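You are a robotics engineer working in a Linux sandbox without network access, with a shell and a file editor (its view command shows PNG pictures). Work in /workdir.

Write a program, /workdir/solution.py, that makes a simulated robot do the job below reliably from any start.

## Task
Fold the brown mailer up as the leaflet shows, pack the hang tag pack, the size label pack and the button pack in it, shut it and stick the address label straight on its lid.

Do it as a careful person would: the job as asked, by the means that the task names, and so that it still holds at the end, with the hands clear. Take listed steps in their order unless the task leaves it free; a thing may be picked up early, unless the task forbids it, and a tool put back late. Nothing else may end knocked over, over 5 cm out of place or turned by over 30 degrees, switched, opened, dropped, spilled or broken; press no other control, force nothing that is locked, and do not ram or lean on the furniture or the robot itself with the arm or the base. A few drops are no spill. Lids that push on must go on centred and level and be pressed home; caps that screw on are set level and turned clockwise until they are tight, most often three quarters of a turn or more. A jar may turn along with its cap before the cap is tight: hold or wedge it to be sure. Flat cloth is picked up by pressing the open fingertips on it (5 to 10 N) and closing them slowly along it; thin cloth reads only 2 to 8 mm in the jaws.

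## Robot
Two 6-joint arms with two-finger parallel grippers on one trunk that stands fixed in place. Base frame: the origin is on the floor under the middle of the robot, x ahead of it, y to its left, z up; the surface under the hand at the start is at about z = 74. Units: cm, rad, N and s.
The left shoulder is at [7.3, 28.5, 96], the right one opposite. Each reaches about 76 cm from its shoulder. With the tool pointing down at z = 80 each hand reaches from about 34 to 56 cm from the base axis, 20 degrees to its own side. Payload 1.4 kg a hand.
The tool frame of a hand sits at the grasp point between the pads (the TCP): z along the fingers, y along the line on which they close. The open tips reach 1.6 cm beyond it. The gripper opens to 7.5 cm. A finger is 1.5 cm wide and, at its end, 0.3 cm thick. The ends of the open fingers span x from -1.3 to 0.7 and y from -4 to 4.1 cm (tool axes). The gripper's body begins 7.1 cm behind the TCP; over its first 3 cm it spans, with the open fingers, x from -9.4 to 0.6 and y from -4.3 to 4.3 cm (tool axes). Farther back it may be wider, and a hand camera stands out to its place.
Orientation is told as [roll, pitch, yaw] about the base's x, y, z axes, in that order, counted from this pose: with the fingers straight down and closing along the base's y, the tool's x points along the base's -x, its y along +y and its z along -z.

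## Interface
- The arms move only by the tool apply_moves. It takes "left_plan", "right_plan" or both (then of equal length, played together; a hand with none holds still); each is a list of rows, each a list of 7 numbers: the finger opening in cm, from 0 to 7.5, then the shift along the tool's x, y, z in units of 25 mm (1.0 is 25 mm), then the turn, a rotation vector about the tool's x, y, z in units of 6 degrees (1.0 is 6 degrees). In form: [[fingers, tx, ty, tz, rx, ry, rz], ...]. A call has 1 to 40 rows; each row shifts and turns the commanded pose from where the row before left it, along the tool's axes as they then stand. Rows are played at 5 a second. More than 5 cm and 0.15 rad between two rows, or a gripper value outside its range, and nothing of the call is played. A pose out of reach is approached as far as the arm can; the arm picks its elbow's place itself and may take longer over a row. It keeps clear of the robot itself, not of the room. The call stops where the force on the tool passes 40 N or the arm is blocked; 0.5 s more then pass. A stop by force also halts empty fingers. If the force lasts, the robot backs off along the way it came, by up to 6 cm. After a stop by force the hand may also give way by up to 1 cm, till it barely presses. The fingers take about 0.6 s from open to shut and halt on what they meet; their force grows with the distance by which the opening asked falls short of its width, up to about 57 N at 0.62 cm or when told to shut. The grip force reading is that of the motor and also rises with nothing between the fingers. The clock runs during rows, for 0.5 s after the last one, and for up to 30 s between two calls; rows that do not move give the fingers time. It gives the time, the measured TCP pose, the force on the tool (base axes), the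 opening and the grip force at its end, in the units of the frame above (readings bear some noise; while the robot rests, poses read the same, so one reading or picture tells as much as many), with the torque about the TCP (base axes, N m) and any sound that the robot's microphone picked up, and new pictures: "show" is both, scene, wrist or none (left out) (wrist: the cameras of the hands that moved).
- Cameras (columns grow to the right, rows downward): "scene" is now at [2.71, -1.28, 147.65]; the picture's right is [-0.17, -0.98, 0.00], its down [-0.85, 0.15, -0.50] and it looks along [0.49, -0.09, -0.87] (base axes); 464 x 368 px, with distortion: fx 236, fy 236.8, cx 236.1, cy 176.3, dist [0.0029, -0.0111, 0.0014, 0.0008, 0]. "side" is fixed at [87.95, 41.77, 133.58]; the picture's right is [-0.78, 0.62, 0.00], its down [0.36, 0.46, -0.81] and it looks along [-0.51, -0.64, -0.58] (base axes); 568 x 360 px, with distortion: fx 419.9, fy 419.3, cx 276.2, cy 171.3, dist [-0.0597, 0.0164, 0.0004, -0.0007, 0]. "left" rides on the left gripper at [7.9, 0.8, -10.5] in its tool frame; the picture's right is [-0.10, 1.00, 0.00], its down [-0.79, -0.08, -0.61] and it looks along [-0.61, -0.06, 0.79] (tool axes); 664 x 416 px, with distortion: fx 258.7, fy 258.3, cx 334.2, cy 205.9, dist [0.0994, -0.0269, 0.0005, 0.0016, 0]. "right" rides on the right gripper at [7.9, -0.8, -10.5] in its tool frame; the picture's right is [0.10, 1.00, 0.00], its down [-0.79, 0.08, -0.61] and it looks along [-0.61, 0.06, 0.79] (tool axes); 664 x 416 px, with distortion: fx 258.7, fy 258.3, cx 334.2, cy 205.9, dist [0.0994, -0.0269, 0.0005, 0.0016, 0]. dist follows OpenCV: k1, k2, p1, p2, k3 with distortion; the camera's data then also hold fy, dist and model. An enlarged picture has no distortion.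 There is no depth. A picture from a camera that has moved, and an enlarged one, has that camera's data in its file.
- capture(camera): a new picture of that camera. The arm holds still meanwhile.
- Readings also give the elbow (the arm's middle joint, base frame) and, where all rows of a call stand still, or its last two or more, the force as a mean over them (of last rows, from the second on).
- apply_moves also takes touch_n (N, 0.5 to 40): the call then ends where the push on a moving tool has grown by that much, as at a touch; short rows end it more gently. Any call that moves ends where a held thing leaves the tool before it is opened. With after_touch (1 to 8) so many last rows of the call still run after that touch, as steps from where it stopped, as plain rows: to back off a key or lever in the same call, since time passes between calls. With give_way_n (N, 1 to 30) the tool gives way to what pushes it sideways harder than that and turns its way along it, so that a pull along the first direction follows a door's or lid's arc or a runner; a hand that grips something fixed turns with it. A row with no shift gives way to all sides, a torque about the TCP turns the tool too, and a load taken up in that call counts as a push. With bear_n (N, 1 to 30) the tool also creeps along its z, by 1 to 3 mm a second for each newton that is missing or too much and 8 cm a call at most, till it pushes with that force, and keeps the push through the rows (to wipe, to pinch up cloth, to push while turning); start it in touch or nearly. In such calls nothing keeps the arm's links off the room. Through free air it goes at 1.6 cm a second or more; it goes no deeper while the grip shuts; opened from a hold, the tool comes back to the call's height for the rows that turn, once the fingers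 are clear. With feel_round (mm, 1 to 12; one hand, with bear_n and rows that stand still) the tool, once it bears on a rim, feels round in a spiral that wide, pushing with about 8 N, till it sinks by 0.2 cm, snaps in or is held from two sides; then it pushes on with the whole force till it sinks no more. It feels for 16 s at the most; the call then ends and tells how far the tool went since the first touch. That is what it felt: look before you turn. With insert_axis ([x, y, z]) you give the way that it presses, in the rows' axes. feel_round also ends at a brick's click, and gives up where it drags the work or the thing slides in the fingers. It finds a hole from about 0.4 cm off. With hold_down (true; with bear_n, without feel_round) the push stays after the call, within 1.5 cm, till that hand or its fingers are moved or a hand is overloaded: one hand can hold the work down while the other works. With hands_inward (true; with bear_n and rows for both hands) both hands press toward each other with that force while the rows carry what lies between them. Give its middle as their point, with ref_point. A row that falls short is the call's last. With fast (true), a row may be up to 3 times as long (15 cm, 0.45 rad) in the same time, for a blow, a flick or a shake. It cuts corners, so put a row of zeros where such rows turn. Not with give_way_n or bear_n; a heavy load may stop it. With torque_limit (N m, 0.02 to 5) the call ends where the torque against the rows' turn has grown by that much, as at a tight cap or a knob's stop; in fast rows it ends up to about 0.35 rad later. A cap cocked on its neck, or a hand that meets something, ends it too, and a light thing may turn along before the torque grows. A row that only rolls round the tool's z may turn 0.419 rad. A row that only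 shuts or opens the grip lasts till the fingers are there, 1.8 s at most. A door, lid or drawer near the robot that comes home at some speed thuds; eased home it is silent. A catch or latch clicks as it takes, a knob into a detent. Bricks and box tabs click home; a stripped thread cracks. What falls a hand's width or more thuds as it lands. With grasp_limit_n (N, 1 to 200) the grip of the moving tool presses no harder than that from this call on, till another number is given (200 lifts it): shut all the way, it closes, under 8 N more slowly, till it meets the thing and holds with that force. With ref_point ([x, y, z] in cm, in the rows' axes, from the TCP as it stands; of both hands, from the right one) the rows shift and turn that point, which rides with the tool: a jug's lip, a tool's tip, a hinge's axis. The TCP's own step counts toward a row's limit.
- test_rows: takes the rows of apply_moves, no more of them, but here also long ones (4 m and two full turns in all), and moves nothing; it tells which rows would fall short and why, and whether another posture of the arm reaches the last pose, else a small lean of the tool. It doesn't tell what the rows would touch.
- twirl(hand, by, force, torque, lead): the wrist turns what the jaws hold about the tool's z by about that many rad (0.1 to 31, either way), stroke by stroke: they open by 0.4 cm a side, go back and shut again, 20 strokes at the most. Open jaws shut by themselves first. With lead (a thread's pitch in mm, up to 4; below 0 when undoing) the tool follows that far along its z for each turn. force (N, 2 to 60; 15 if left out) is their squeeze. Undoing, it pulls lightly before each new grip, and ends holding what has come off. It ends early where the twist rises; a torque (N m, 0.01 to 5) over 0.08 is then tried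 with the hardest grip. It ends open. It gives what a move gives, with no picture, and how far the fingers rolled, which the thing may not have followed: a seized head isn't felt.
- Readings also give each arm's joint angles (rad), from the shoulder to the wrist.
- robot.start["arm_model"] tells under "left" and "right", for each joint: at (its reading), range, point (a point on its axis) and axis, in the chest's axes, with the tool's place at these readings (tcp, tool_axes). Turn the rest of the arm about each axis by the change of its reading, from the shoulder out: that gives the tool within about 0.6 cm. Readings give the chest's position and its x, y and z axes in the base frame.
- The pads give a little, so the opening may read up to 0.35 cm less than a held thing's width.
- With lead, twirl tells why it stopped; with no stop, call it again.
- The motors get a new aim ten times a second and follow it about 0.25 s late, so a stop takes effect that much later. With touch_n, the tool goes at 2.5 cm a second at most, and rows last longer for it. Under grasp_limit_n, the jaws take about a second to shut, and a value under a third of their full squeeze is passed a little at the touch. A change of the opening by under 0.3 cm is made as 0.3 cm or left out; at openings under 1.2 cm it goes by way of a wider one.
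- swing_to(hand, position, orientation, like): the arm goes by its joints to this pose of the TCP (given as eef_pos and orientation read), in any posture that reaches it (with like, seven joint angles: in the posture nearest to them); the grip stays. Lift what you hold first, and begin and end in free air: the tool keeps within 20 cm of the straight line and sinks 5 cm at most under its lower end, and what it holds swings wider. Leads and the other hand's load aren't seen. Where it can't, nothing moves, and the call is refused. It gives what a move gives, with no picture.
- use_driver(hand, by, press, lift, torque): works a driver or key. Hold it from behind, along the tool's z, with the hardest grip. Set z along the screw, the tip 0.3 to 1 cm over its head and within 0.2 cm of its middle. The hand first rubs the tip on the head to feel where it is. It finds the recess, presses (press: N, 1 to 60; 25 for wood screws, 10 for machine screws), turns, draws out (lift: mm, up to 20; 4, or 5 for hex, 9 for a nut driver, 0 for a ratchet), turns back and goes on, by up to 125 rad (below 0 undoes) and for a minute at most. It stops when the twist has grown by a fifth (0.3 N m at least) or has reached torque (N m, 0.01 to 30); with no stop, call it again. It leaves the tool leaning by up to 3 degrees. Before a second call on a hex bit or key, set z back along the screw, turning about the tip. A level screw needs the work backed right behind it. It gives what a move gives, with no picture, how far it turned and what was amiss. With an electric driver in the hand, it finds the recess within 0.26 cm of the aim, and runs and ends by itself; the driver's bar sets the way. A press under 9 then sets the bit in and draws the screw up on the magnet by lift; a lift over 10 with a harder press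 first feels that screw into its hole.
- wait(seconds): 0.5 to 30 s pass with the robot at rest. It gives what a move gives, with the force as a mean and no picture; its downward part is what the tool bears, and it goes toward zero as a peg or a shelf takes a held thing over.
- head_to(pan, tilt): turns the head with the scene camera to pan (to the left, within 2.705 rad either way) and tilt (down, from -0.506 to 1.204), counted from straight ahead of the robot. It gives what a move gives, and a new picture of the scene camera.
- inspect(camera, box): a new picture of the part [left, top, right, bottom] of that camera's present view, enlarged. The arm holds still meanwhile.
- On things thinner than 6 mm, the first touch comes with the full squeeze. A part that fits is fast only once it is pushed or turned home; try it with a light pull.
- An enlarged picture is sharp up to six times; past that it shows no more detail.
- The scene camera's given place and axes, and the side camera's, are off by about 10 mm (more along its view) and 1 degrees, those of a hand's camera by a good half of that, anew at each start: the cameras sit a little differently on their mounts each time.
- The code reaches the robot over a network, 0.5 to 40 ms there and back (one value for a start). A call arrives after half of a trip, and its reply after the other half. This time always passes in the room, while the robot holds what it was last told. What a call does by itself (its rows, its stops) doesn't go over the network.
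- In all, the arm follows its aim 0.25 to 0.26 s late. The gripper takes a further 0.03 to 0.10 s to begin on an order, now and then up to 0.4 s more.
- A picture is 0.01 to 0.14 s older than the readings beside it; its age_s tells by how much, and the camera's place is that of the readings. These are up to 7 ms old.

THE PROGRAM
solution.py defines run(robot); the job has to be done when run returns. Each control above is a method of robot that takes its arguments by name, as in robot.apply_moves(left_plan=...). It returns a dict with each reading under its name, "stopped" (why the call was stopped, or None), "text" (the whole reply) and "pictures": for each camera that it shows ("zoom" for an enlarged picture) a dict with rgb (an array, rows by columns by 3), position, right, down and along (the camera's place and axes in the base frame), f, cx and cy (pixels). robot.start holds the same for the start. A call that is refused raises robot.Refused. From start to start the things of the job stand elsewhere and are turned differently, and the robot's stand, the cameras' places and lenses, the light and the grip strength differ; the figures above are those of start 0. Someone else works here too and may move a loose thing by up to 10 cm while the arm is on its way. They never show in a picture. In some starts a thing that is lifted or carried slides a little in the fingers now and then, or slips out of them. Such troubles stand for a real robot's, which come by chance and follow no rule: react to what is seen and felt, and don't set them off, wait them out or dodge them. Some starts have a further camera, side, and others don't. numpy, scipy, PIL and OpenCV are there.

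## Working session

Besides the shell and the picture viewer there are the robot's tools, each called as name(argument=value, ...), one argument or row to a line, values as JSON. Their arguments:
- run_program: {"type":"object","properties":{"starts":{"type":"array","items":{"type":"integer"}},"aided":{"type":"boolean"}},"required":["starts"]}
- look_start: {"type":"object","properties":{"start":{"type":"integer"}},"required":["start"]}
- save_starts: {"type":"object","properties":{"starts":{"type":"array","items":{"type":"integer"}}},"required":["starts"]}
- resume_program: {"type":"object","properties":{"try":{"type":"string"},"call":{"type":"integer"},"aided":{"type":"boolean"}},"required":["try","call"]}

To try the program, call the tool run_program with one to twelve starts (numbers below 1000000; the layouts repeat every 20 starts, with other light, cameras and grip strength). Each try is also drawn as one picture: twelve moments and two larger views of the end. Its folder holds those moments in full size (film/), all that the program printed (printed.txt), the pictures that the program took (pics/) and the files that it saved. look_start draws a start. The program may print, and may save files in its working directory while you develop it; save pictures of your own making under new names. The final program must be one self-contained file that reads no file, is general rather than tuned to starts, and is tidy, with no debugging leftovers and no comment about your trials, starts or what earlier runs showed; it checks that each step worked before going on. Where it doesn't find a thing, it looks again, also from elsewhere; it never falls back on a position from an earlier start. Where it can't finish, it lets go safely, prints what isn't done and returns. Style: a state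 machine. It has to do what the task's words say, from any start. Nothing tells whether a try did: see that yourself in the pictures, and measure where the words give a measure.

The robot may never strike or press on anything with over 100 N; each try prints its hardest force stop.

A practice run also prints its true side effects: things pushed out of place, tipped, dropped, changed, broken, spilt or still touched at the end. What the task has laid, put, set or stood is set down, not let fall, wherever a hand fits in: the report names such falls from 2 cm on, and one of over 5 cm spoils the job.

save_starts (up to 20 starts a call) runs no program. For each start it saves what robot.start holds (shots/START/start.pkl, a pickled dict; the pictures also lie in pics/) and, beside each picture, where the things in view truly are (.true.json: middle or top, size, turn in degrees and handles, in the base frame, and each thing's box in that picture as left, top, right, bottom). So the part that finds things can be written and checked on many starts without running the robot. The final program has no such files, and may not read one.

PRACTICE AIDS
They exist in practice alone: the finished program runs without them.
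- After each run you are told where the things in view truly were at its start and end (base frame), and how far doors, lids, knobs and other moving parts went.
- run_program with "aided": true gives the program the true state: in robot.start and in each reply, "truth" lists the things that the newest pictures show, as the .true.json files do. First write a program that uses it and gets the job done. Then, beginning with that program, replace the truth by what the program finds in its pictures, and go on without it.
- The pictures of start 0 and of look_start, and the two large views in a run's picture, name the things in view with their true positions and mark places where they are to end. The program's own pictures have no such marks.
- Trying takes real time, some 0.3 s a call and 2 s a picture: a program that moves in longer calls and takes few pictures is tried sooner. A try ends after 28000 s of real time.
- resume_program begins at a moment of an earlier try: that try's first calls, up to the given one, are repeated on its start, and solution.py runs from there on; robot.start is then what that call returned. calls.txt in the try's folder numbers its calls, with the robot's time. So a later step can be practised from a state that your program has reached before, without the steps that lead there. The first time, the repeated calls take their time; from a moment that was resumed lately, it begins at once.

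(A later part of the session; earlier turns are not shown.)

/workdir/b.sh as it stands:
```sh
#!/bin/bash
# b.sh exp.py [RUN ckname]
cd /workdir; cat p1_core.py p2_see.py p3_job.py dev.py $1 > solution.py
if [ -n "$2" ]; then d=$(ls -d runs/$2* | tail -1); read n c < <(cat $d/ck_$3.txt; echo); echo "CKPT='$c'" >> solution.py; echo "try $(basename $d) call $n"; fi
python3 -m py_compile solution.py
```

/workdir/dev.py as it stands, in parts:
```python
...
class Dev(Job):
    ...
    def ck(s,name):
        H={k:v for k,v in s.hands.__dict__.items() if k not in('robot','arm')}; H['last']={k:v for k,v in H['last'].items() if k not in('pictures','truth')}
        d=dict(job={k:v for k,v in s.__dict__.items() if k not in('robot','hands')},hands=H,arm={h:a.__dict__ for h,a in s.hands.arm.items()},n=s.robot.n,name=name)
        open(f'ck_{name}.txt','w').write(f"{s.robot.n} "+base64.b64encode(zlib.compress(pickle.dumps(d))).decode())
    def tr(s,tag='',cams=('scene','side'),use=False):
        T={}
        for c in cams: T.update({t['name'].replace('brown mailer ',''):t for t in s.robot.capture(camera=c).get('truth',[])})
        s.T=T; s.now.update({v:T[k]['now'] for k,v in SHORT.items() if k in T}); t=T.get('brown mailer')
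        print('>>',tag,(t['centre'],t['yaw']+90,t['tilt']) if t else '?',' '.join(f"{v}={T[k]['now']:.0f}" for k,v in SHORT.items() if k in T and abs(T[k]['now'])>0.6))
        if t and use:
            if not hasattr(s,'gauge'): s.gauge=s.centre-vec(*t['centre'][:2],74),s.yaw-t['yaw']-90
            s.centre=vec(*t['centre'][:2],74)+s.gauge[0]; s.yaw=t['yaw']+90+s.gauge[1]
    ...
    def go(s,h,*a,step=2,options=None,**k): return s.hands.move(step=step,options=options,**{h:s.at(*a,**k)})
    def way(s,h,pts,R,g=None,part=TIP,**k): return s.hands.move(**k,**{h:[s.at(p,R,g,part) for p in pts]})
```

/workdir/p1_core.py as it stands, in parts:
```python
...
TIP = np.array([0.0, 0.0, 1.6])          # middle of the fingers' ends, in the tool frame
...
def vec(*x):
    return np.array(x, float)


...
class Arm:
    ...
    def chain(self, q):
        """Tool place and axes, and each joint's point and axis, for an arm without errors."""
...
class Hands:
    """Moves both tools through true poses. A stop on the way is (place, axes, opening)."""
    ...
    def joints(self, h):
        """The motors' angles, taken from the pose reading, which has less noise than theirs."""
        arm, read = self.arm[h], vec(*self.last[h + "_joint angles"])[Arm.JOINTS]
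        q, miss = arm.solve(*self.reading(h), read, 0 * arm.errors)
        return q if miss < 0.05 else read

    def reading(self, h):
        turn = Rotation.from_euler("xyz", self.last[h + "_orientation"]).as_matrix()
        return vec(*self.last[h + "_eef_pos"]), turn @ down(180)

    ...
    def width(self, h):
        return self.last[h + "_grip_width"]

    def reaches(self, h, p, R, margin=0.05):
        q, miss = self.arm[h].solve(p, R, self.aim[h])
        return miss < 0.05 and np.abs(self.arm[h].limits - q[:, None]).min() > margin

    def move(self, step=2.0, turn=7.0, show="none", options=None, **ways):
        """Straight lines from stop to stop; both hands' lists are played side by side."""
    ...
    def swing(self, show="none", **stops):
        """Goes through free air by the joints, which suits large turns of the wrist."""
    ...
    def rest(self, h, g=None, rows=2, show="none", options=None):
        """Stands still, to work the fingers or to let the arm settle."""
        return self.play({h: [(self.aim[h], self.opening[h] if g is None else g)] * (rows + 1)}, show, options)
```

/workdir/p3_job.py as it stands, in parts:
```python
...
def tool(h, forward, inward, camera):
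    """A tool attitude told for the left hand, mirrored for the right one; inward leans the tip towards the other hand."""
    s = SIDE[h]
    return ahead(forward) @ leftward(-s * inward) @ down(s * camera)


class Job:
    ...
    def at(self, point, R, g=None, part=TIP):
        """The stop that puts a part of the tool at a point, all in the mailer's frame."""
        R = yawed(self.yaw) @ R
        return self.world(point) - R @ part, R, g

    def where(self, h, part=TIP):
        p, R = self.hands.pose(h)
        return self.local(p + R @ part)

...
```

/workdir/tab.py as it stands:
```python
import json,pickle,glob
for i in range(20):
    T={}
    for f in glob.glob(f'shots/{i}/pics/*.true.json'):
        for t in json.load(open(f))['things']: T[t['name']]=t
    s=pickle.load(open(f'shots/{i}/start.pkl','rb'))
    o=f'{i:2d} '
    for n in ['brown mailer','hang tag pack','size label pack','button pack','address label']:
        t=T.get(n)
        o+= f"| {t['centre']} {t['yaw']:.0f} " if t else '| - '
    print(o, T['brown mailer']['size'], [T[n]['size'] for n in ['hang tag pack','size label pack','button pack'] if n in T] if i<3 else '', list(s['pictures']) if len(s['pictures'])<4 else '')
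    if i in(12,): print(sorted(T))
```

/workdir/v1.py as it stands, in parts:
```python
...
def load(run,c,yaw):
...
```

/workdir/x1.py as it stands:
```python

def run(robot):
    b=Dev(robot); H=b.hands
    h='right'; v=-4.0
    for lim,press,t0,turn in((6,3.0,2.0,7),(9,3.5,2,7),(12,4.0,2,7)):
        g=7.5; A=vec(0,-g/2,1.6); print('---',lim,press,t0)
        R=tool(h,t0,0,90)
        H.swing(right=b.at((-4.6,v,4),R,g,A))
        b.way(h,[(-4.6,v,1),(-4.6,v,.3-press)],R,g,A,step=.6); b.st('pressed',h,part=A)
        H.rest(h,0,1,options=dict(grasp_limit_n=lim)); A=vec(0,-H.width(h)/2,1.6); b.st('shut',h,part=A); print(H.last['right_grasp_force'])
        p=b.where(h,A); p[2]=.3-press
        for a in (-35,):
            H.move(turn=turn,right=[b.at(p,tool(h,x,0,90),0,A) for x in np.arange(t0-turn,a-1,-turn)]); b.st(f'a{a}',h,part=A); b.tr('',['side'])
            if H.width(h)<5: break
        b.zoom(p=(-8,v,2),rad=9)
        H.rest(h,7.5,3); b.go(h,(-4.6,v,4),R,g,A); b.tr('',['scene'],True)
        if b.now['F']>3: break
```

```bash
cd /workdir && cat > off.py <<'EOF'
import pickle
exec(open('/workdir/p1_core.py').read()); exec(open('/workdir/p2_see.py').read()); exec(open('/workdir/p3_job.py').read())
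np.set_printoptions(precision=2,suppress=True,linewidth=200)
S=pickle.load(open('/workdir/shots/9/start.pkl','rb'))
class FR: start=S
H=Hands(FR)
EOF
cat > t.py <<'EOF'
from off import *
print(H.arm['right'].limits.T, H.arm['left'].limits.T)
h='right'
for y in (-12,-4,4):
  for x in (20,24,28,32,36,40,44,48,52):
    ok=[a for a in range(-60,61,3) if H.reaches(h,vec(x,y,74.3)-tool(h,a,0,90)@TIP,tool(h,a,0,90),0.0)]
    ok2=[a for a in range(-80,81,4) if H.reaches(h,vec(x,y,74.3)-tool(h,0,a,180)@TIP,tool(h,0,a,180),0.0)]
    print(y,x,ok[:1],ok[-1:],'inward',ok2[:1],ok2[-1:])
EOF
python3 t.py; python3 tab.py
```

```text
[[-2.58 -1.54  0.03 -1.54  0.03 -2.06]
 [ 3.02  2.06  3.05  1.54  3.11  2.06]] [[-2.58 -1.54  0.03 -1.54  0.03 -2.06]
 [ 3.02  2.06  3.05  1.54  3.11  2.06]]
-12 20 [-60] [60] inward [-56] [80]
-12 24 [-57] [60] inward [-56] [80]
-12 28 [-48] [60] inward [-52] [80]
-12 32 [-42] [60] inward [-48] [80]
-12 36 [-36] [60] inward [-44] [80]
-12 40 [-27] [60] inward [-40] [80]
-12 44 [-21] [60] inward [-32] [80]
-12 48 [-12] [60] inward [-16] [80]
-12 52 [-3] [60] inward [0] [80]
-4 20 [-57] [60] inward [-44] [68]
-4 24 [-48] [60] inward [-40] [76]
-4 28 [-42] [60] inward [-40] [80]
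-4 32 [-36] [60] inward [-36] [80]
-4 36 [-27] [60] inward [-28] [80]
-4 40 [-21] [60] inward [-24] [80]
-4 44 [-12] [60] inward [-12] [80]
-4 48 [-3] [60] inward [0] [80]
-4 52 [6] [60] inward [20] [80]
4 20 [-48] [60] inward [-32] [68]
4 24 [-39] [60] inward [-28] [72]
4 28 [-30] [60] inward [-24] [76]
4 32 [-24] [60] inward [-20] [80]
4 36 [-15] [60] inward [-12] [80]
4 40 [-6] [60] inward [-4] [80]
4 44 [3] [60] inward [4] [80]
4 48 [12] [60] inward [16] [80]
4 52 [21] [60] inward [36] [80]
 0 | [36.6, -10.0, 74.1] -100 | [48.3, -44.8, 74.8] -17 | [51.9, -33.3, 74.8] 96 | [41.6, -34.4, 74.8] -129 | [55.2, 16.0, 81.5] -66  [17.6, 11.3, 0.3] [[9.0, 4.5, 1.7], [8.0, 4.5, 1.7], [7.0, 4.2, 1.7]] 
 1 | [36.6, 4.3, 74.1] -87 | [54.5, -18.2, 74.8] 172 | [40.6, -36.2, 74.8] -42 | [58.3, -32.1, 74.8] 170 | [49.5, 27.3, 81.5] -107  [17.6, 11.3, 0.3] [[9.0, 4.5, 1.7], [8.0, 4.5, 1.7], [7.0, 4.2, 1.7]] 
 2 | [25.5, -2.3, 74.1] -96 | [39.0, -32.9, 74.8] 47 | [52.4, -30.7, 74.8] -74 | [24.0, -33.9, 74.8] -62 | [46.4, 27.2, 81.5] -109  [17.6, 11.3, 0.3] [[9.0, 4.5, 1.7], [8.0, 4.5, 1.7], [7.0, 4.2, 1.7]] 
 3 | [34.1, -11.2, 74.1] -82 | [38.6, -40.7, 74.8] 157 | [51.0, -29.2, 74.8] -43 | [22.4, -32.6, 74.8] -121 | [43.8, 24.6, 81.5] -97  [17.6, 11.3, 0.3]  
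 4 | [38.0, -3.7, 74.1] -127 | [46.7, -35.3, 74.8] -75 | [64.9, -29.2, 74.8] 131 | [36.4, -32.3, 74.8] -118 | [52.1, 21.1, 81.5] -96  [17.6, 11.3, 0.3]  
 5 | [33.2, 3.2, 74.1] -105 | [57.9, -18.5, 74.8] -118 | [41.3, -28.3, 74.8] 16 | [28.8, -24.4, 74.8] 23 | [46.8, 27.4, 81.5] -67  [17.6, 11.3, 0.3]  
 6 | [42.5, 4.9, 74.1] -91 | [53.8, -18.3, 74.8] -93 | [64.3, -17.3, 74.8] 109 | [42.9, -37.3, 74.8] -13 | [51.5, 26.0, 81.5] -100  [17.6, 11.3, 0.3]  
 7 | [44.1, 2.3, 74.1] -88 | [51.4, -30.1, 74.8] -30 | [59.5, -17.1, 74.8] -83 | [31.9, -20.0, 74.8] 162 | [60.1, 31.6, 81.5] -116  [17.6, 11.3, 0.3]  
 8 | [39.3, 2.0, 74.1] -83 | [46.1, -33.8, 74.8] -62 | [57.6, -24.2, 74.8] -120 | [67.1, -19.1, 74.8] 32 | [51.5, 24.6, 81.5] -96  [17.6, 11.3, 0.3]  
 9 | [39.2, 0.7, 74.1] -84 | [48.7, -31.8, 74.8] 155 | [55.3, -17.5, 74.8] -117 | [30.2, -20.9, 74.8] -93 | [50.1, 25.4, 81.5] -56  [17.6, 11.3, 0.3]  
10 | [38.8, 2.1, 74.1] -89 | [52.0, -21.9, 74.8] 55 | [52.2, -33.2, 74.8] 134 | [34.8, -28.5, 74.8] -106 | [56.8, 24.7, 81.5] -63  [17.6, 11.3, 0.3]  
11 | [51.0, -2.3, 74.1] 30 | [46.2, -30.6, 74.8] -24 | [64.8, -24.6, 74.8] -66 | [31.5, -25.2, 74.8] 102 | [58.3, 26.5, 81.5] -90  [17.6, 11.3, 0.3]  
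12 | [43.3, 2.2, 74.1] -95 | [50.1, -26.4, 74.8] -69 | [59.8, -18.9, 74.8] 42 | [30.1, -30.5, 74.8] -67 | [50.5, 25.9, 81.5] -54  [17.6, 11.3, 0.3]  
['address label', 'brown mailer', 'brown mailer front wall', 'brown mailer inside', 'brown mailer left inner wall', 'brown mailer right back ear', 'brown mailer right front ear', 'brown mailer right inner wall', 'brown mailer right outer wall', 'brown mailer right wall top', 'button pack', 'hang tag pack', 'label feeder', 'shirt tray', 'size label pack', 'yellow t-shirt']
13 | [26.7, 4.0, 74.1] -95 | [29.6, -31.1, 74.8] 45 | [52.3, -17.0, 74.8] 117 | [38.4, -19.0, 74.8] 73 | [50.3, 24.2, 81.5] -60  [17.6, 11.3, 0.3]  
14 | [41.5, -3.3, 74.1] -79 | [57.6, -28.7, 74.8] -165 | [74.4, -24.7, 74.8] 171 | [37.8, -33.5, 74.8] 111 | [54.2, 25.5, 81.5] -53  [17.6, 11.3, 0.3]  
15 | [31.3, -1.1, 74.1] -94 | [40.5, -29.0, 74.8] -95 | [49.7, -23.5, 74.8] 9 | [56.5, -35.0, 74.8] 73 | [52.9, 27.6, 81.5] -66  [17.6, 11.3, 0.3]  
16 | [38.9, 0.1, 74.1] -74 | [60.8, -13.8, 74.8] -13 | [53.7, -36.6, 74.8] -85 | [36.2, -25.5, 74.8] -64 | [54.8, 28.9, 81.5] -74  [17.6, 11.3, 0.3]  
17 | [25.3, 1.1, 74.1] -89 | [59.2, -18.5, 74.8] -172 | [46.0, -37.0, 74.8] 10 | [42.9, -21.6, 74.8] 34 | [49.9, 25.8, 81.5] -75  [17.6, 11.3, 0.3]  
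18 | [33.7, 3.9, 74.1] -97 | [46.3, -34.6, 74.8] 18 | [53.3, -19.7, 74.8] -31 | [35.5, -38.2, 74.8] -109 | [50.9, 26.5, 81.5] -91  [17.6, 11.3, 0.3]  
19 | [34.7, -0.9, 74.1] -70 | [54.9, -34.7, 74.8] 83 | [45.6, -31.8, 74.8] 4 | [55.1, -15.5, 74.8] 143 | [49.0, 27.0, 81.5] -93  [17.6, 11.3, 0.3]  
```

```bash
cd /workdir && sed -i 's/for a in (-35,)/for a in (-27,)/' x1.py && ./b.sh x1.py 022 cal
```

```text
try 022_start9 call 48
```

resume_program(
  try="022_start9",
  call=48,
  aided=true,
)

```text
start 9: the program ran to its end; ended at 89 s after 10 calls; force stops 0; side effects: none; picture: runs/027_start9/film.png
truly, at the start (base frame, cm): brown mailer middle [39.2, 0.7, 74.1], turned -84.0 degrees; hang tag pack middle [48.7, -31.8, 74.8], turned 155.0 degrees; brown mailer inside top [39.6, 0.7, 74.3], turned -84.0 degrees; size label pack middle [55.3, -17.5, 74.8], turned -117.0 degrees; button pack middle [30.2, -20.9, 74.8], turned -93.0 degrees; address label middle [50.1, 25.4, 81.5], turned -56.0 degrees; brown mailer left front ear middle [29.4, 10.7, 74.1], turned to -0.0 degrees (shut 90.0, open 0.0); brown mailer left outer wall middle [37.9, 12.6, 74.1], turned to -0.0 degrees (shut 90.0, open 0.0); brown mailer left wall top middle [37.5, 16.1, 74.1], turned to 0.0 degrees (shut 90.0, open 0.0); brown mailer right inner wall middle [41.2, -18.1, 74.1], turned to 0.0 degrees (shut 90.0, open 0.0); brown mailer front wall middle [30.4, -0.2, 74.1], turned to 0.0 degrees (shut 90.0, open 0.0); brown mailer left inner wall middle [37.1, 19.5, 74.1], turned to 0.0 degrees (shut 90.0, open 0.0); brown mailer right front ear middle [31.7, -11.2, 74.1], turned to -0.0 degrees (shut 90.0, open 0.0); brown mailer right wall top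 middle [40.8, -14.7, 74.1], turned to 0.0 degrees (shut 90.0, open 0.0); brown mailer right outer wall middle [40.4, -11.2, 74.1], turned to -0.0 degrees (shut 90.0, open 0.0); brown mailer left back ear middle [46.6, 12.5, 74.1], turned to 0.0 degrees (shut 90.0, open 0.0)
truly, at the end (base frame, cm): brown mailer middle [38.7, 0.6, 74.2], turned -84.0 degrees; hang tag pack middle [48.7, -31.8, 74.8], turned 155.0 degrees; brown mailer inside top [39.1, 0.7, 74.3], turned -84.0 degrees; size label pack middle [55.3, -17.5, 74.8], turned -117.0 degrees; button pack middle [30.2, -20.9, 74.8], turned -93.0 degrees; address label middle [50.1, 25.4, 81.5], turned -56.0 degrees; brown mailer front wall middle [30.0, -0.2, 74.4], turned to 4.3 degrees (shut 90.0, open 0.0); brown mailer right front ear middle [31.1, -11.2, 74.4], turned to 0.0 degrees (shut 90.0, open 0.0); brown mailer right outer wall middle [39.9, -11.3, 74.2], turned to 0.0 degrees (shut 90.0, open 0.0); brown mailer right wall top middle [40.2, -14.8, 74.2], turned to -0.0 degrees (shut 90.0, open 0.0); brown mailer left front ear middle [29.0, 10.7, 74.4], turned to -0.0 degrees (shut 90.0, open 0.0); brown mailer right inner wall middle [40.5, -18.2, 74.2], turned to -0.0 degrees (shut 90.0, open 0.0); brown mailer back wall middle [47.4, 1.5, 74.2], turned to -0.0 degrees (shut 90.0, open 0.0); brown mailer right back ear middle [48.4, -9.5, 74.2], turned to 0.0 degrees (shut 90.0, open 0.0); brown mailer left outer wall middle [37.5, 12.6, 74.2], turned to 0.0 degrees (shut 90.0, open 0.0); brown mailer left wall top middle [37.1, 16.0, 74.2], turned to -0.0 degrees (shut 90.0, open 0.0)
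truly, parts that move: brown mailer left front ear turns from 90 (shut) to 0 (open) degrees: -0 at the start, -0 to -0 on the way, -0 at the end; brown mailer left outer wall turns from 90 (shut) to 0 (open) degrees: -0 at the start, -0 to -0 on the way, 0 at the end; brown mailer left wall top turns from 90 (shut) to 0 (open) degrees: 0 at the start, 0 to 0 on the way, -0 at the end; brown mailer right inner wall turns from 90 (shut) to 0 (open) degrees: 0 at the start, 0 to 0 on the way, -0 at the end; brown mailer front wall turns from 90 (shut) to 0 (open) degrees: 0 at the start, 0 to 4.3 on the way, 4.3 at the end; brown mailer left inner wall turns from 90 (shut) to 0 (open) degrees: 0 at the start, 0 to 0 on the way, 0 at the end; brown mailer right front ear turns from 90 (shut) to 0 (open) degrees: -0 at the start, -0 to -0 on the way, 0 at the end; brown mailer right wall top turns from 90 (shut) to 0 (open) degrees: 0 at the start, 0 to 0 on the way, -0 at the end
--- 6 3.0 2.0
pressed r tip [-4.56 -3.95  0.34] e [0.03 0.05 3.04] er 0 F [-3. -2. 16.] g 7.49
shut r tip [-5.07 -4.04  0.3 ] e [-0.11 -0.04  3.01] er 1 F [-3.  0. 18.] g 6.78
8.2
a-27 r tip [-4.53 -3.99 -0.15] e [0.54 0.04 2.55] er 1 F [ 4.  3. 10.] g 3.65
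>>  ([38.6, 0.7, 74.2], 6.0, 0) F=4
>>  ([38.7, 0.6, 74.2], 6.0, 0) F=4
```

```bash
cd /workdir && sed -i 's/in((6,3.0,2.0,7),(9,3.5,2,7),(12,4.0,2,7))/in((13,4.2,1.0,7),(11,4.2,1.3,7))/' x1.py && ./b.sh x1.py 022 cal
```

```text
try 022_start9 call 48
```

resume_program(
  try="022_start9",
  call=48,
  aided=true,
)

```text
start 9: the program ran to its end; ended at 89 s after 10 calls; force stops 0; side effects: none; picture: runs/028_start9/film.png
truly, at the start (base frame, cm): brown mailer middle [39.2, 0.7, 74.1], turned -84.0 degrees; hang tag pack middle [48.7, -31.8, 74.8], turned 155.0 degrees; brown mailer inside top [39.6, 0.7, 74.3], turned -84.0 degrees; size label pack middle [55.3, -17.5, 74.8], turned -117.0 degrees; button pack middle [30.2, -20.9, 74.8], turned -93.0 degrees; address label middle [50.1, 25.4, 81.5], turned -56.0 degrees; brown mailer left front ear middle [29.4, 10.7, 74.1], turned to -0.0 degrees (shut 90.0, open 0.0); brown mailer left outer wall middle [37.9, 12.6, 74.1], turned to -0.0 degrees (shut 90.0, open 0.0); brown mailer left wall top middle [37.5, 16.1, 74.1], turned to 0.0 degrees (shut 90.0, open 0.0); brown mailer right inner wall middle [41.2, -18.1, 74.1], turned to 0.0 degrees (shut 90.0, open 0.0); brown mailer front wall middle [30.4, -0.2, 74.1], turned to 0.0 degrees (shut 90.0, open 0.0); brown mailer left inner wall middle [37.1, 19.5, 74.1], turned to 0.0 degrees (shut 90.0, open 0.0); brown mailer right front ear middle [31.7, -11.2, 74.1], turned to -0.0 degrees (shut 90.0, open 0.0); brown mailer right wall top middle [40.8, -14.7, 74.1], turned to 0.0 degrees (shut 90.0, open 0.0); brown mailer right outer wall middle [40.4, -11.2, 74.1], turned to -0.0 degrees (shut 90.0, open 0.0); brown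 mailer left back ear middle [46.6, 12.5, 74.1], turned to 0.0 degrees (shut 90.0, open 0.0)
truly, at the end (base frame, cm): brown mailer middle [38.8, 0.7, 74.2], turned -84.0 degrees; hang tag pack middle [48.7, -31.8, 74.8], turned 155.0 degrees; brown mailer inside top [39.2, 0.7, 74.3], turned -84.0 degrees; size label pack middle [55.3, -17.5, 74.8], turned -117.0 degrees; button pack middle [30.2, -20.9, 74.8], turned -93.0 degrees; address label middle [50.1, 25.4, 81.5], turned -56.0 degrees; brown mailer front wall middle [30.1, -0.2, 74.6], turned to 7.6 degrees (shut 90.0, open 0.0); brown mailer right front ear middle [31.4, -11.1, 74.5], turned to 0.0 degrees (shut 90.0, open 0.0); brown mailer right outer wall middle [40.1, -11.3, 74.2], turned to 0.1 degrees (shut 90.0, open 0.0); brown mailer right wall top middle [40.4, -14.7, 74.2], turned to -0.0 degrees (shut 90.0, open 0.0); brown mailer left front ear middle [29.1, 10.7, 74.5], turned to 0.0 degrees (shut 90.0, open 0.0); brown mailer right inner wall middle [40.8, -18.1, 74.2], turned to -0.0 degrees (shut 90.0, open 0.0); brown mailer back wall middle [47.6, 1.6, 74.2], turned to -0.0 degrees (shut 90.0, open 0.0); brown mailer left outer wall middle [37.6, 12.6, 74.2], turned to 0.1 degrees (shut 90.0, open 0.0); brown mailer right back ear middle [48.6, -9.4, 74.2], turned to 0.0 degrees (shut 90.0, open 0.0); brown mailer left wall top middle [37.3, 16.1, 74.2], turned to -0.0 degrees (shut 90.0, open 0.0)
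truly, parts that move: brown mailer left front ear turns from 90 (shut) to 0 (open) degrees: -0 at the start, -0 to -0 on the way, 0 at the end; brown mailer left outer wall turns from 90 (shut) to 0 (open) degrees: -0 at the start, -0 to 0.2 on the way, 0.1 at the end; brown mailer left wall top turns from 90 (shut) to 0 (open) degrees: 0 at the start, 0 to 0 on the way, -0 at the end; brown mailer right inner wall turns from 90 (shut) to 0 (open) degrees: 0 at the start, 0 to 0 on the way, -0 at the end; brown mailer front wall turns from 90 (shut) to 0 (open) degrees: 0 at the start, 0 to 7.6 on the way, 7.6 at the end; brown mailer left inner wall turns from 90 (shut) to 0 (open) degrees: 0 at the start, 0 to 0 on the way, 0 at the end; brown mailer right front ear turns from 90 (shut) to 0 (open) degrees: -0 at the start, -0 to -0 on the way, 0 at the end; brown mailer right wall top turns from 90 (shut) to 0 (open) degrees: 0 at the start, 0 to 0 on the way, -0 at the end
--- 13 4.2 1.0
pressed r tip [-4.46 -3.99  0.27] e [0.14 0.01 4.17] er 1 F [-5. -2. 22.] g 7.49
shut r tip [-4.53 -3.99  0.27] e [0.13 0.01 4.17] er 1 F [-5. -1. 23.] g 7.39
10.2
a-27 r tip [-4.16 -3.82 -0.15] e [0.37 0.17 3.75] er 1 F [-3.  0. 13.] g 4.74
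>>  ([38.9, 0.7, 74.1], 6.0, 0) F=8
>>  ([38.8, 0.7, 74.2], 6.0, 0) F=8
```

```bash
cd /workdir
cat > x1.py <<'EOF'

def run(robot):
    b=Dev(robot); H=b.hands
    h='right'; v=-4.0; lim,press,t0,turn=13,4.2,1.0,7
    g=7.5; A=vec(0,-g/2,1.6); R=tool(h,t0,0,90); D=[]
    def rec(h):
        D.append((h,H.aim[h],H.joints(h),H.reading(h),H.last[h+'_contact_force'],H.last[h+'_wrist_torque']))
    H.swing(right=b.at((-4.6,v,4),R,g,A))
    b.way(h,[(-4.6,v,1),(-4.6,v,.3-press)],R,g,A,step=.6); rec(h)
    H.rest(h,0,1,options=dict(grasp_limit_n=lim)); A=vec(0,-H.width(h)/2,1.6)
    p=b.where(h,A); p[2]=.3-press
    H.move(turn=turn,right=[b.at(p,tool(h,x,0,90),0,A) for x in np.arange(t0-turn,-28,-turn)]); rec(h)
    H.rest(h,7.5,1); b.go(h,(-4.6,v,4),R,g,A); b.tr('',['scene'],True); b.ck('pry')
    for f,i,c in((0,0,120),(20,20,120),(0,-15,220),(25,0,180)):
        R=tool(h,f,i,c); H.swing(right=b.at((0,-3,4),R,3)); b.go(h,(0,-3,-2),R,3,step=.7); rec(h)
        for d in((1,0),(0,1),(-1,0),(0,-1)): b.go(h,(d[0],-3+d[1],-3),R,3); H.rest(h); rec(h)
        b.go(h,(0,-3,4),R,3); H.rest(h); rec(h)
    pickle.dump((D,robot.start.get('arm_model')),open('k.pkl','wb'))
EOF
./b.sh x1.py 022 cal
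```

```text
try 022_start9 call 48
```

resume_program(
  try="022_start9",
  call=48,
  aided=true,
)

```text
start 9: the program ran to its end; ended at 142 s after 55 calls; force stops 0; side effects: none; picture: runs/029_start9/film.png
truly, at the start (base frame, cm): brown mailer middle [39.2, 0.7, 74.1], turned -84.0 degrees; hang tag pack middle [48.7, -31.8, 74.8], turned 155.0 degrees; brown mailer inside top [39.6, 0.7, 74.3], turned -84.0 degrees; size label pack middle [55.3, -17.5, 74.8], turned -117.0 degrees; button pack middle [30.2, -20.9, 74.8], turned -93.0 degrees; address label middle [50.1, 25.4, 81.5], turned -56.0 degrees; brown mailer left front ear middle [29.4, 10.7, 74.1], turned to -0.0 degrees (shut 90.0, open 0.0); brown mailer left outer wall middle [37.9, 12.6, 74.1], turned to -0.0 degrees (shut 90.0, open 0.0); brown mailer left wall top middle [37.5, 16.1, 74.1], turned to 0.0 degrees (shut 90.0, open 0.0); brown mailer right inner wall middle [41.2, -18.1, 74.1], turned to 0.0 degrees (shut 90.0, open 0.0); brown mailer front wall middle [30.4, -0.2, 74.1], turned to 0.0 degrees (shut 90.0, open 0.0); brown mailer left inner wall middle [37.1, 19.5, 74.1], turned to 0.0 degrees (shut 90.0, open 0.0); brown mailer right front ear middle [31.7, -11.2, 74.1], turned to -0.0 degrees (shut 90.0, open 0.0); brown mailer right wall top middle [40.8, -14.7, 74.1], turned to 0.0 degrees (shut 90.0, open 0.0); brown mailer right outer wall middle [40.4, -11.2, 74.1], turned to -0.0 degrees (shut 90.0, open 0.0); brown mailer left back ear middle [46.6, 12.5, 74.1], turned to 0.0 degrees (shut 90.0, open 0.0)
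truly, at the end (base frame, cm): brown mailer middle [41.0, 2.1, 74.2], turned -83.0 degrees; hang tag pack middle [48.7, -31.8, 74.8], turned 155.0 degrees; brown mailer inside top [41.4, 2.2, 74.3], turned -83.0 degrees; size label pack middle [55.3, -17.5, 74.8], turned -117.0 degrees; button pack middle [30.2, -20.9, 74.8], turned -93.0 degrees; address label middle [50.1, 25.4, 81.5], turned -56.0 degrees; brown mailer front wall middle [32.3, 1.1, 74.6], turned to 9.0 degrees (shut 90.0, open 0.0); brown mailer right front ear middle [33.7, -9.8, 74.6], turned to 0.0 degrees (shut 90.0, open 0.0); brown mailer right outer wall middle [42.4, -9.8, 74.2], turned to 0.2 degrees (shut 90.0, open 0.0); brown mailer right wall top middle [42.8, -13.2, 74.2], turned to -0.0 degrees (shut 90.0, open 0.0); brown mailer back wall middle [49.7, 3.2, 74.2], turned to 0.0 degrees (shut 90.0, open 0.0); brown mailer right back ear middle [50.9, -7.7, 74.2], turned to 0.1 degrees (shut 90.0, open 0.0); brown mailer right inner wall middle [43.2, -16.6, 74.2], turned to -0.0 degrees (shut 90.0, open 0.0); brown mailer left front ear middle [31.1, 12.0, 74.6], turned to -0.0 degrees (shut 90.0, open 0.0); brown mailer left outer wall middle [39.6, 14.1, 74.2], turned to 0.1 degrees (shut 90.0, open 0.0); brown mailer left back ear middle [48.3, 14.1, 74.2], turned to 0.1 degrees (shut 90.0, open 0.0)
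truly, parts that move: brown mailer left front ear turns from 90 (shut) to 0 (open) degrees: -0 at the start, -0 to -0 on the way, -0 at the end; brown mailer left outer wall turns from 90 (shut) to 0 (open) degrees: -0 at the start, -0 to 0.2 on the way, 0.1 at the end; brown mailer left wall top turns from 90 (shut) to 0 (open) degrees: 0 at the start, 0 to 0 on the way, -0 at the end; brown mailer right inner wall turns from 90 (shut) to 0 (open) degrees: 0 at the start, 0 to 0 on the way, -0 at the end; brown mailer front wall turns from 90 (shut) to 0 (open) degrees: 0 at the start, 0 to 9 on the way, 9 at the end; brown mailer left inner wall turns from 90 (shut) to 0 (open) degrees: 0 at the start, 0 to 0 on the way, 0 at the end; brown mailer right front ear turns from 90 (shut) to 0 (open) degrees: -0 at the start, -0 to -0 on the way, 0 at the end; brown mailer right wall top turns from 90 (shut) to 0 (open) degrees: 0 at the start, 0 to 0 on the way, -0 at the end
>>  ([38.8, 0.7, 74.2], 6.0, 0) F=9
```

```bash
cd /workdir && cat > t.py <<'EOF'
from off import *
D,_=pickle.load(open('runs/029_start9/k.pkl','rb'))
a=H.arm['right']; X=[];Y=[]
for h,aim,q,(p,R),F,T in D:
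    _,_,P,Ax=a.chain(q); J=np.r_[np.cross(Ax,p-P).T/100,Ax.T]; tau=-J.T@np.r_[F,T]
    X.append(aim-q);Y.append(tau); print(np.degrees(aim-q).round(2),tau.round(2),F)
X=np.array(X);Y=np.array(Y)
for j in range(6):
    k=np.polyfit(X[:,j],Y[:,j],1); print(j,k,np.std(Y[:,j]-np.polyval(k,X[:,j])))
EOF
python3 t.py
```

```text
[-0.46  5.51  1.33 -7.   -1.38 -0.79] [-0.64  6.63  1.78 -1.9  -0.27 -0.22] [-4.6, -2.0, 22.0]
[ 0.02  3.88  1.34 -4.2  -1.02 -0.81] [-0.45  4.69  1.34 -1.68  0.17 -0.36] [-2.0, -0.1, 13.2]
[ 0.07  2.7   0.34 -2.9  -0.01 -0.03] [-0.2   4.52  2.38 -0.22  0.08  0.02] [1.1, 1.5, 10.4]
[-0.51  4.16 -0.55 -4.81 -0.01 -0.64] [-0.63  4.3   0.99 -1.53 -0.01 -0.17] [-4.1, -1.4, 12.1]
[ 0.46  3.62  0.51 -5.32 -0.73  0.5 ] [ 0.19  5.05  1.94 -1.   -0.16  0.04] [-0.5, -1.1, 12.8]
[ 0.24  3.71  1.24 -3.41 -0.75  0.28] [ 0.41  5.    1.86 -1.04 -0.22  0.01] [-0.5, -1.6, 13.1]
[-0.74  3.85  0.83 -3.38  0.06 -0.65] [-0.64  4.68  1.61 -1.12  0.17 -0.11] [-2.4, 0.0, 12.5]
[ 0.06  0.07 -0.67  0.27  0.1   0.24] [-0.08  0.04  0.12  0.12  0.02  0.  ] [0.2, 0.4, -0.1]
[-0.23  4.3   0.34 -2.78 -0.14 -0.19] [ 0.24  9.09  2.24 -0.99  0.15 -0.05] [-7.6, -7.5, 28.7]
[-0.33  5.36  0.52 -2.41  0.48 -0.7 ] [-0.27  6.24  1.12 -0.83  0.33 -0.14] [-7.3, -5.4, 19.5]
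[ 0.76  5.04  0.87 -1.66 -0.05  0.24] [ 0.76  6.46  1.86 -0.29 -0.12  0.03] [-4.2, -6.0, 18.9]
[ 0.4   4.24  1.37  1.47 -0.2   0.03] [ 0.67  6.25  2.21  0.19 -0.12 -0.03] [-3.3, -4.7, 17.7]
[-0.31  4.42  0.85  1.73  1.4  -0.62] [ 0.    6.17  1.54 -0.2   0.26 -0.12] [-6.0, -5.0, 18.4]
[ 0.08 -0.16 -0.37  0.36 -0.01  0.12] [-0.18  0.05  0.32  0.25  0.07  0.03] [0.5, 0.9, -0.4]
[-0.06  3.54 -0.38 -2.24  0.09  0.24] [-0.1   3.21  0.75 -1.12  0.14  0.18] [-2.6, -1.8, 8.9]
[-0.38  4.68 -0.7  -4.6   0.72  0.93] [-0.45  4.7   1.44 -1.32  0.33  0.18] [-3.0, -1.0, 12.3]
[ 0.74  4.09  0.61 -5.14  0.18  1.42] [ 0.55  4.89  1.69 -1.14 -0.02  0.21] [-1.0, -2.4, 12.4]
[ 0.43  4.27  0.9  -2.85  0.23  1.21] [ 0.62  6.26  2.91 -0.58 -0.07  0.16] [1.0, -1.1, 14.7]
[-0.64  4.34  0.57 -3.11  1.    0.46] [-0.47  4.94  1.87 -0.89  0.31  0.13] [-2.1, -0.3, 12.3]
[ 0.04 -0.06 -1.02  0.78  0.53  0.  ] [ 0.07 -0.27 -0.07  0.12  0.03 -0.03] [0.2, 0.0, -0.8]
[ 0.05  3.82  0.35 -3.5  -0.08  0.23] [-0.24  4.32  0.26 -1.29 -0.09  0.15] [-6.4, -4.5, 14.5]
[-0.46  4.83  0.99 -4.77 -0.12  0.74] [-0.69  6.32  1.46 -1.08 -0.03  0.18] [-6.9, -3.7, 18.9]
[ 0.41  4.68  1.17 -4.22 -1.12  1.56] [ 0.42  6.27  1.93 -0.63 -0.33  0.22] [-3.8, -4.7, 17.8]
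[ 0.02  4.18  1.56 -1.37 -1.57  1.19] [-0.27  5.64  2.11 -0.23 -0.32  0.15] [-3.5, -2.1, 15.8]
[-1.21  4.48  1.16 -1.68 -1.16  0.19] [-1.04  6.18  1.83 -0.63 -0.15  0.04] [-6.5, -1.8, 18.2]
[-0.14 -0.17 -0.19  0.05 -0.55  0.34] [ 0.03 -0.36 -0.23 -0.03 -0.06  0.02] [0.0, -0.1, -0.9]
0 [51.96 -0.03] 0.21960610140006448
1 [73.23  0.08] 0.9234220767418022
2 [42.81  1.06] 0.576859614293648
3 [13.36 -0.13] 0.29055008274198374
4 [11.88  0.04] 0.11817433413718248
5 [11.01 -0.02] 0.06382697419738897
```

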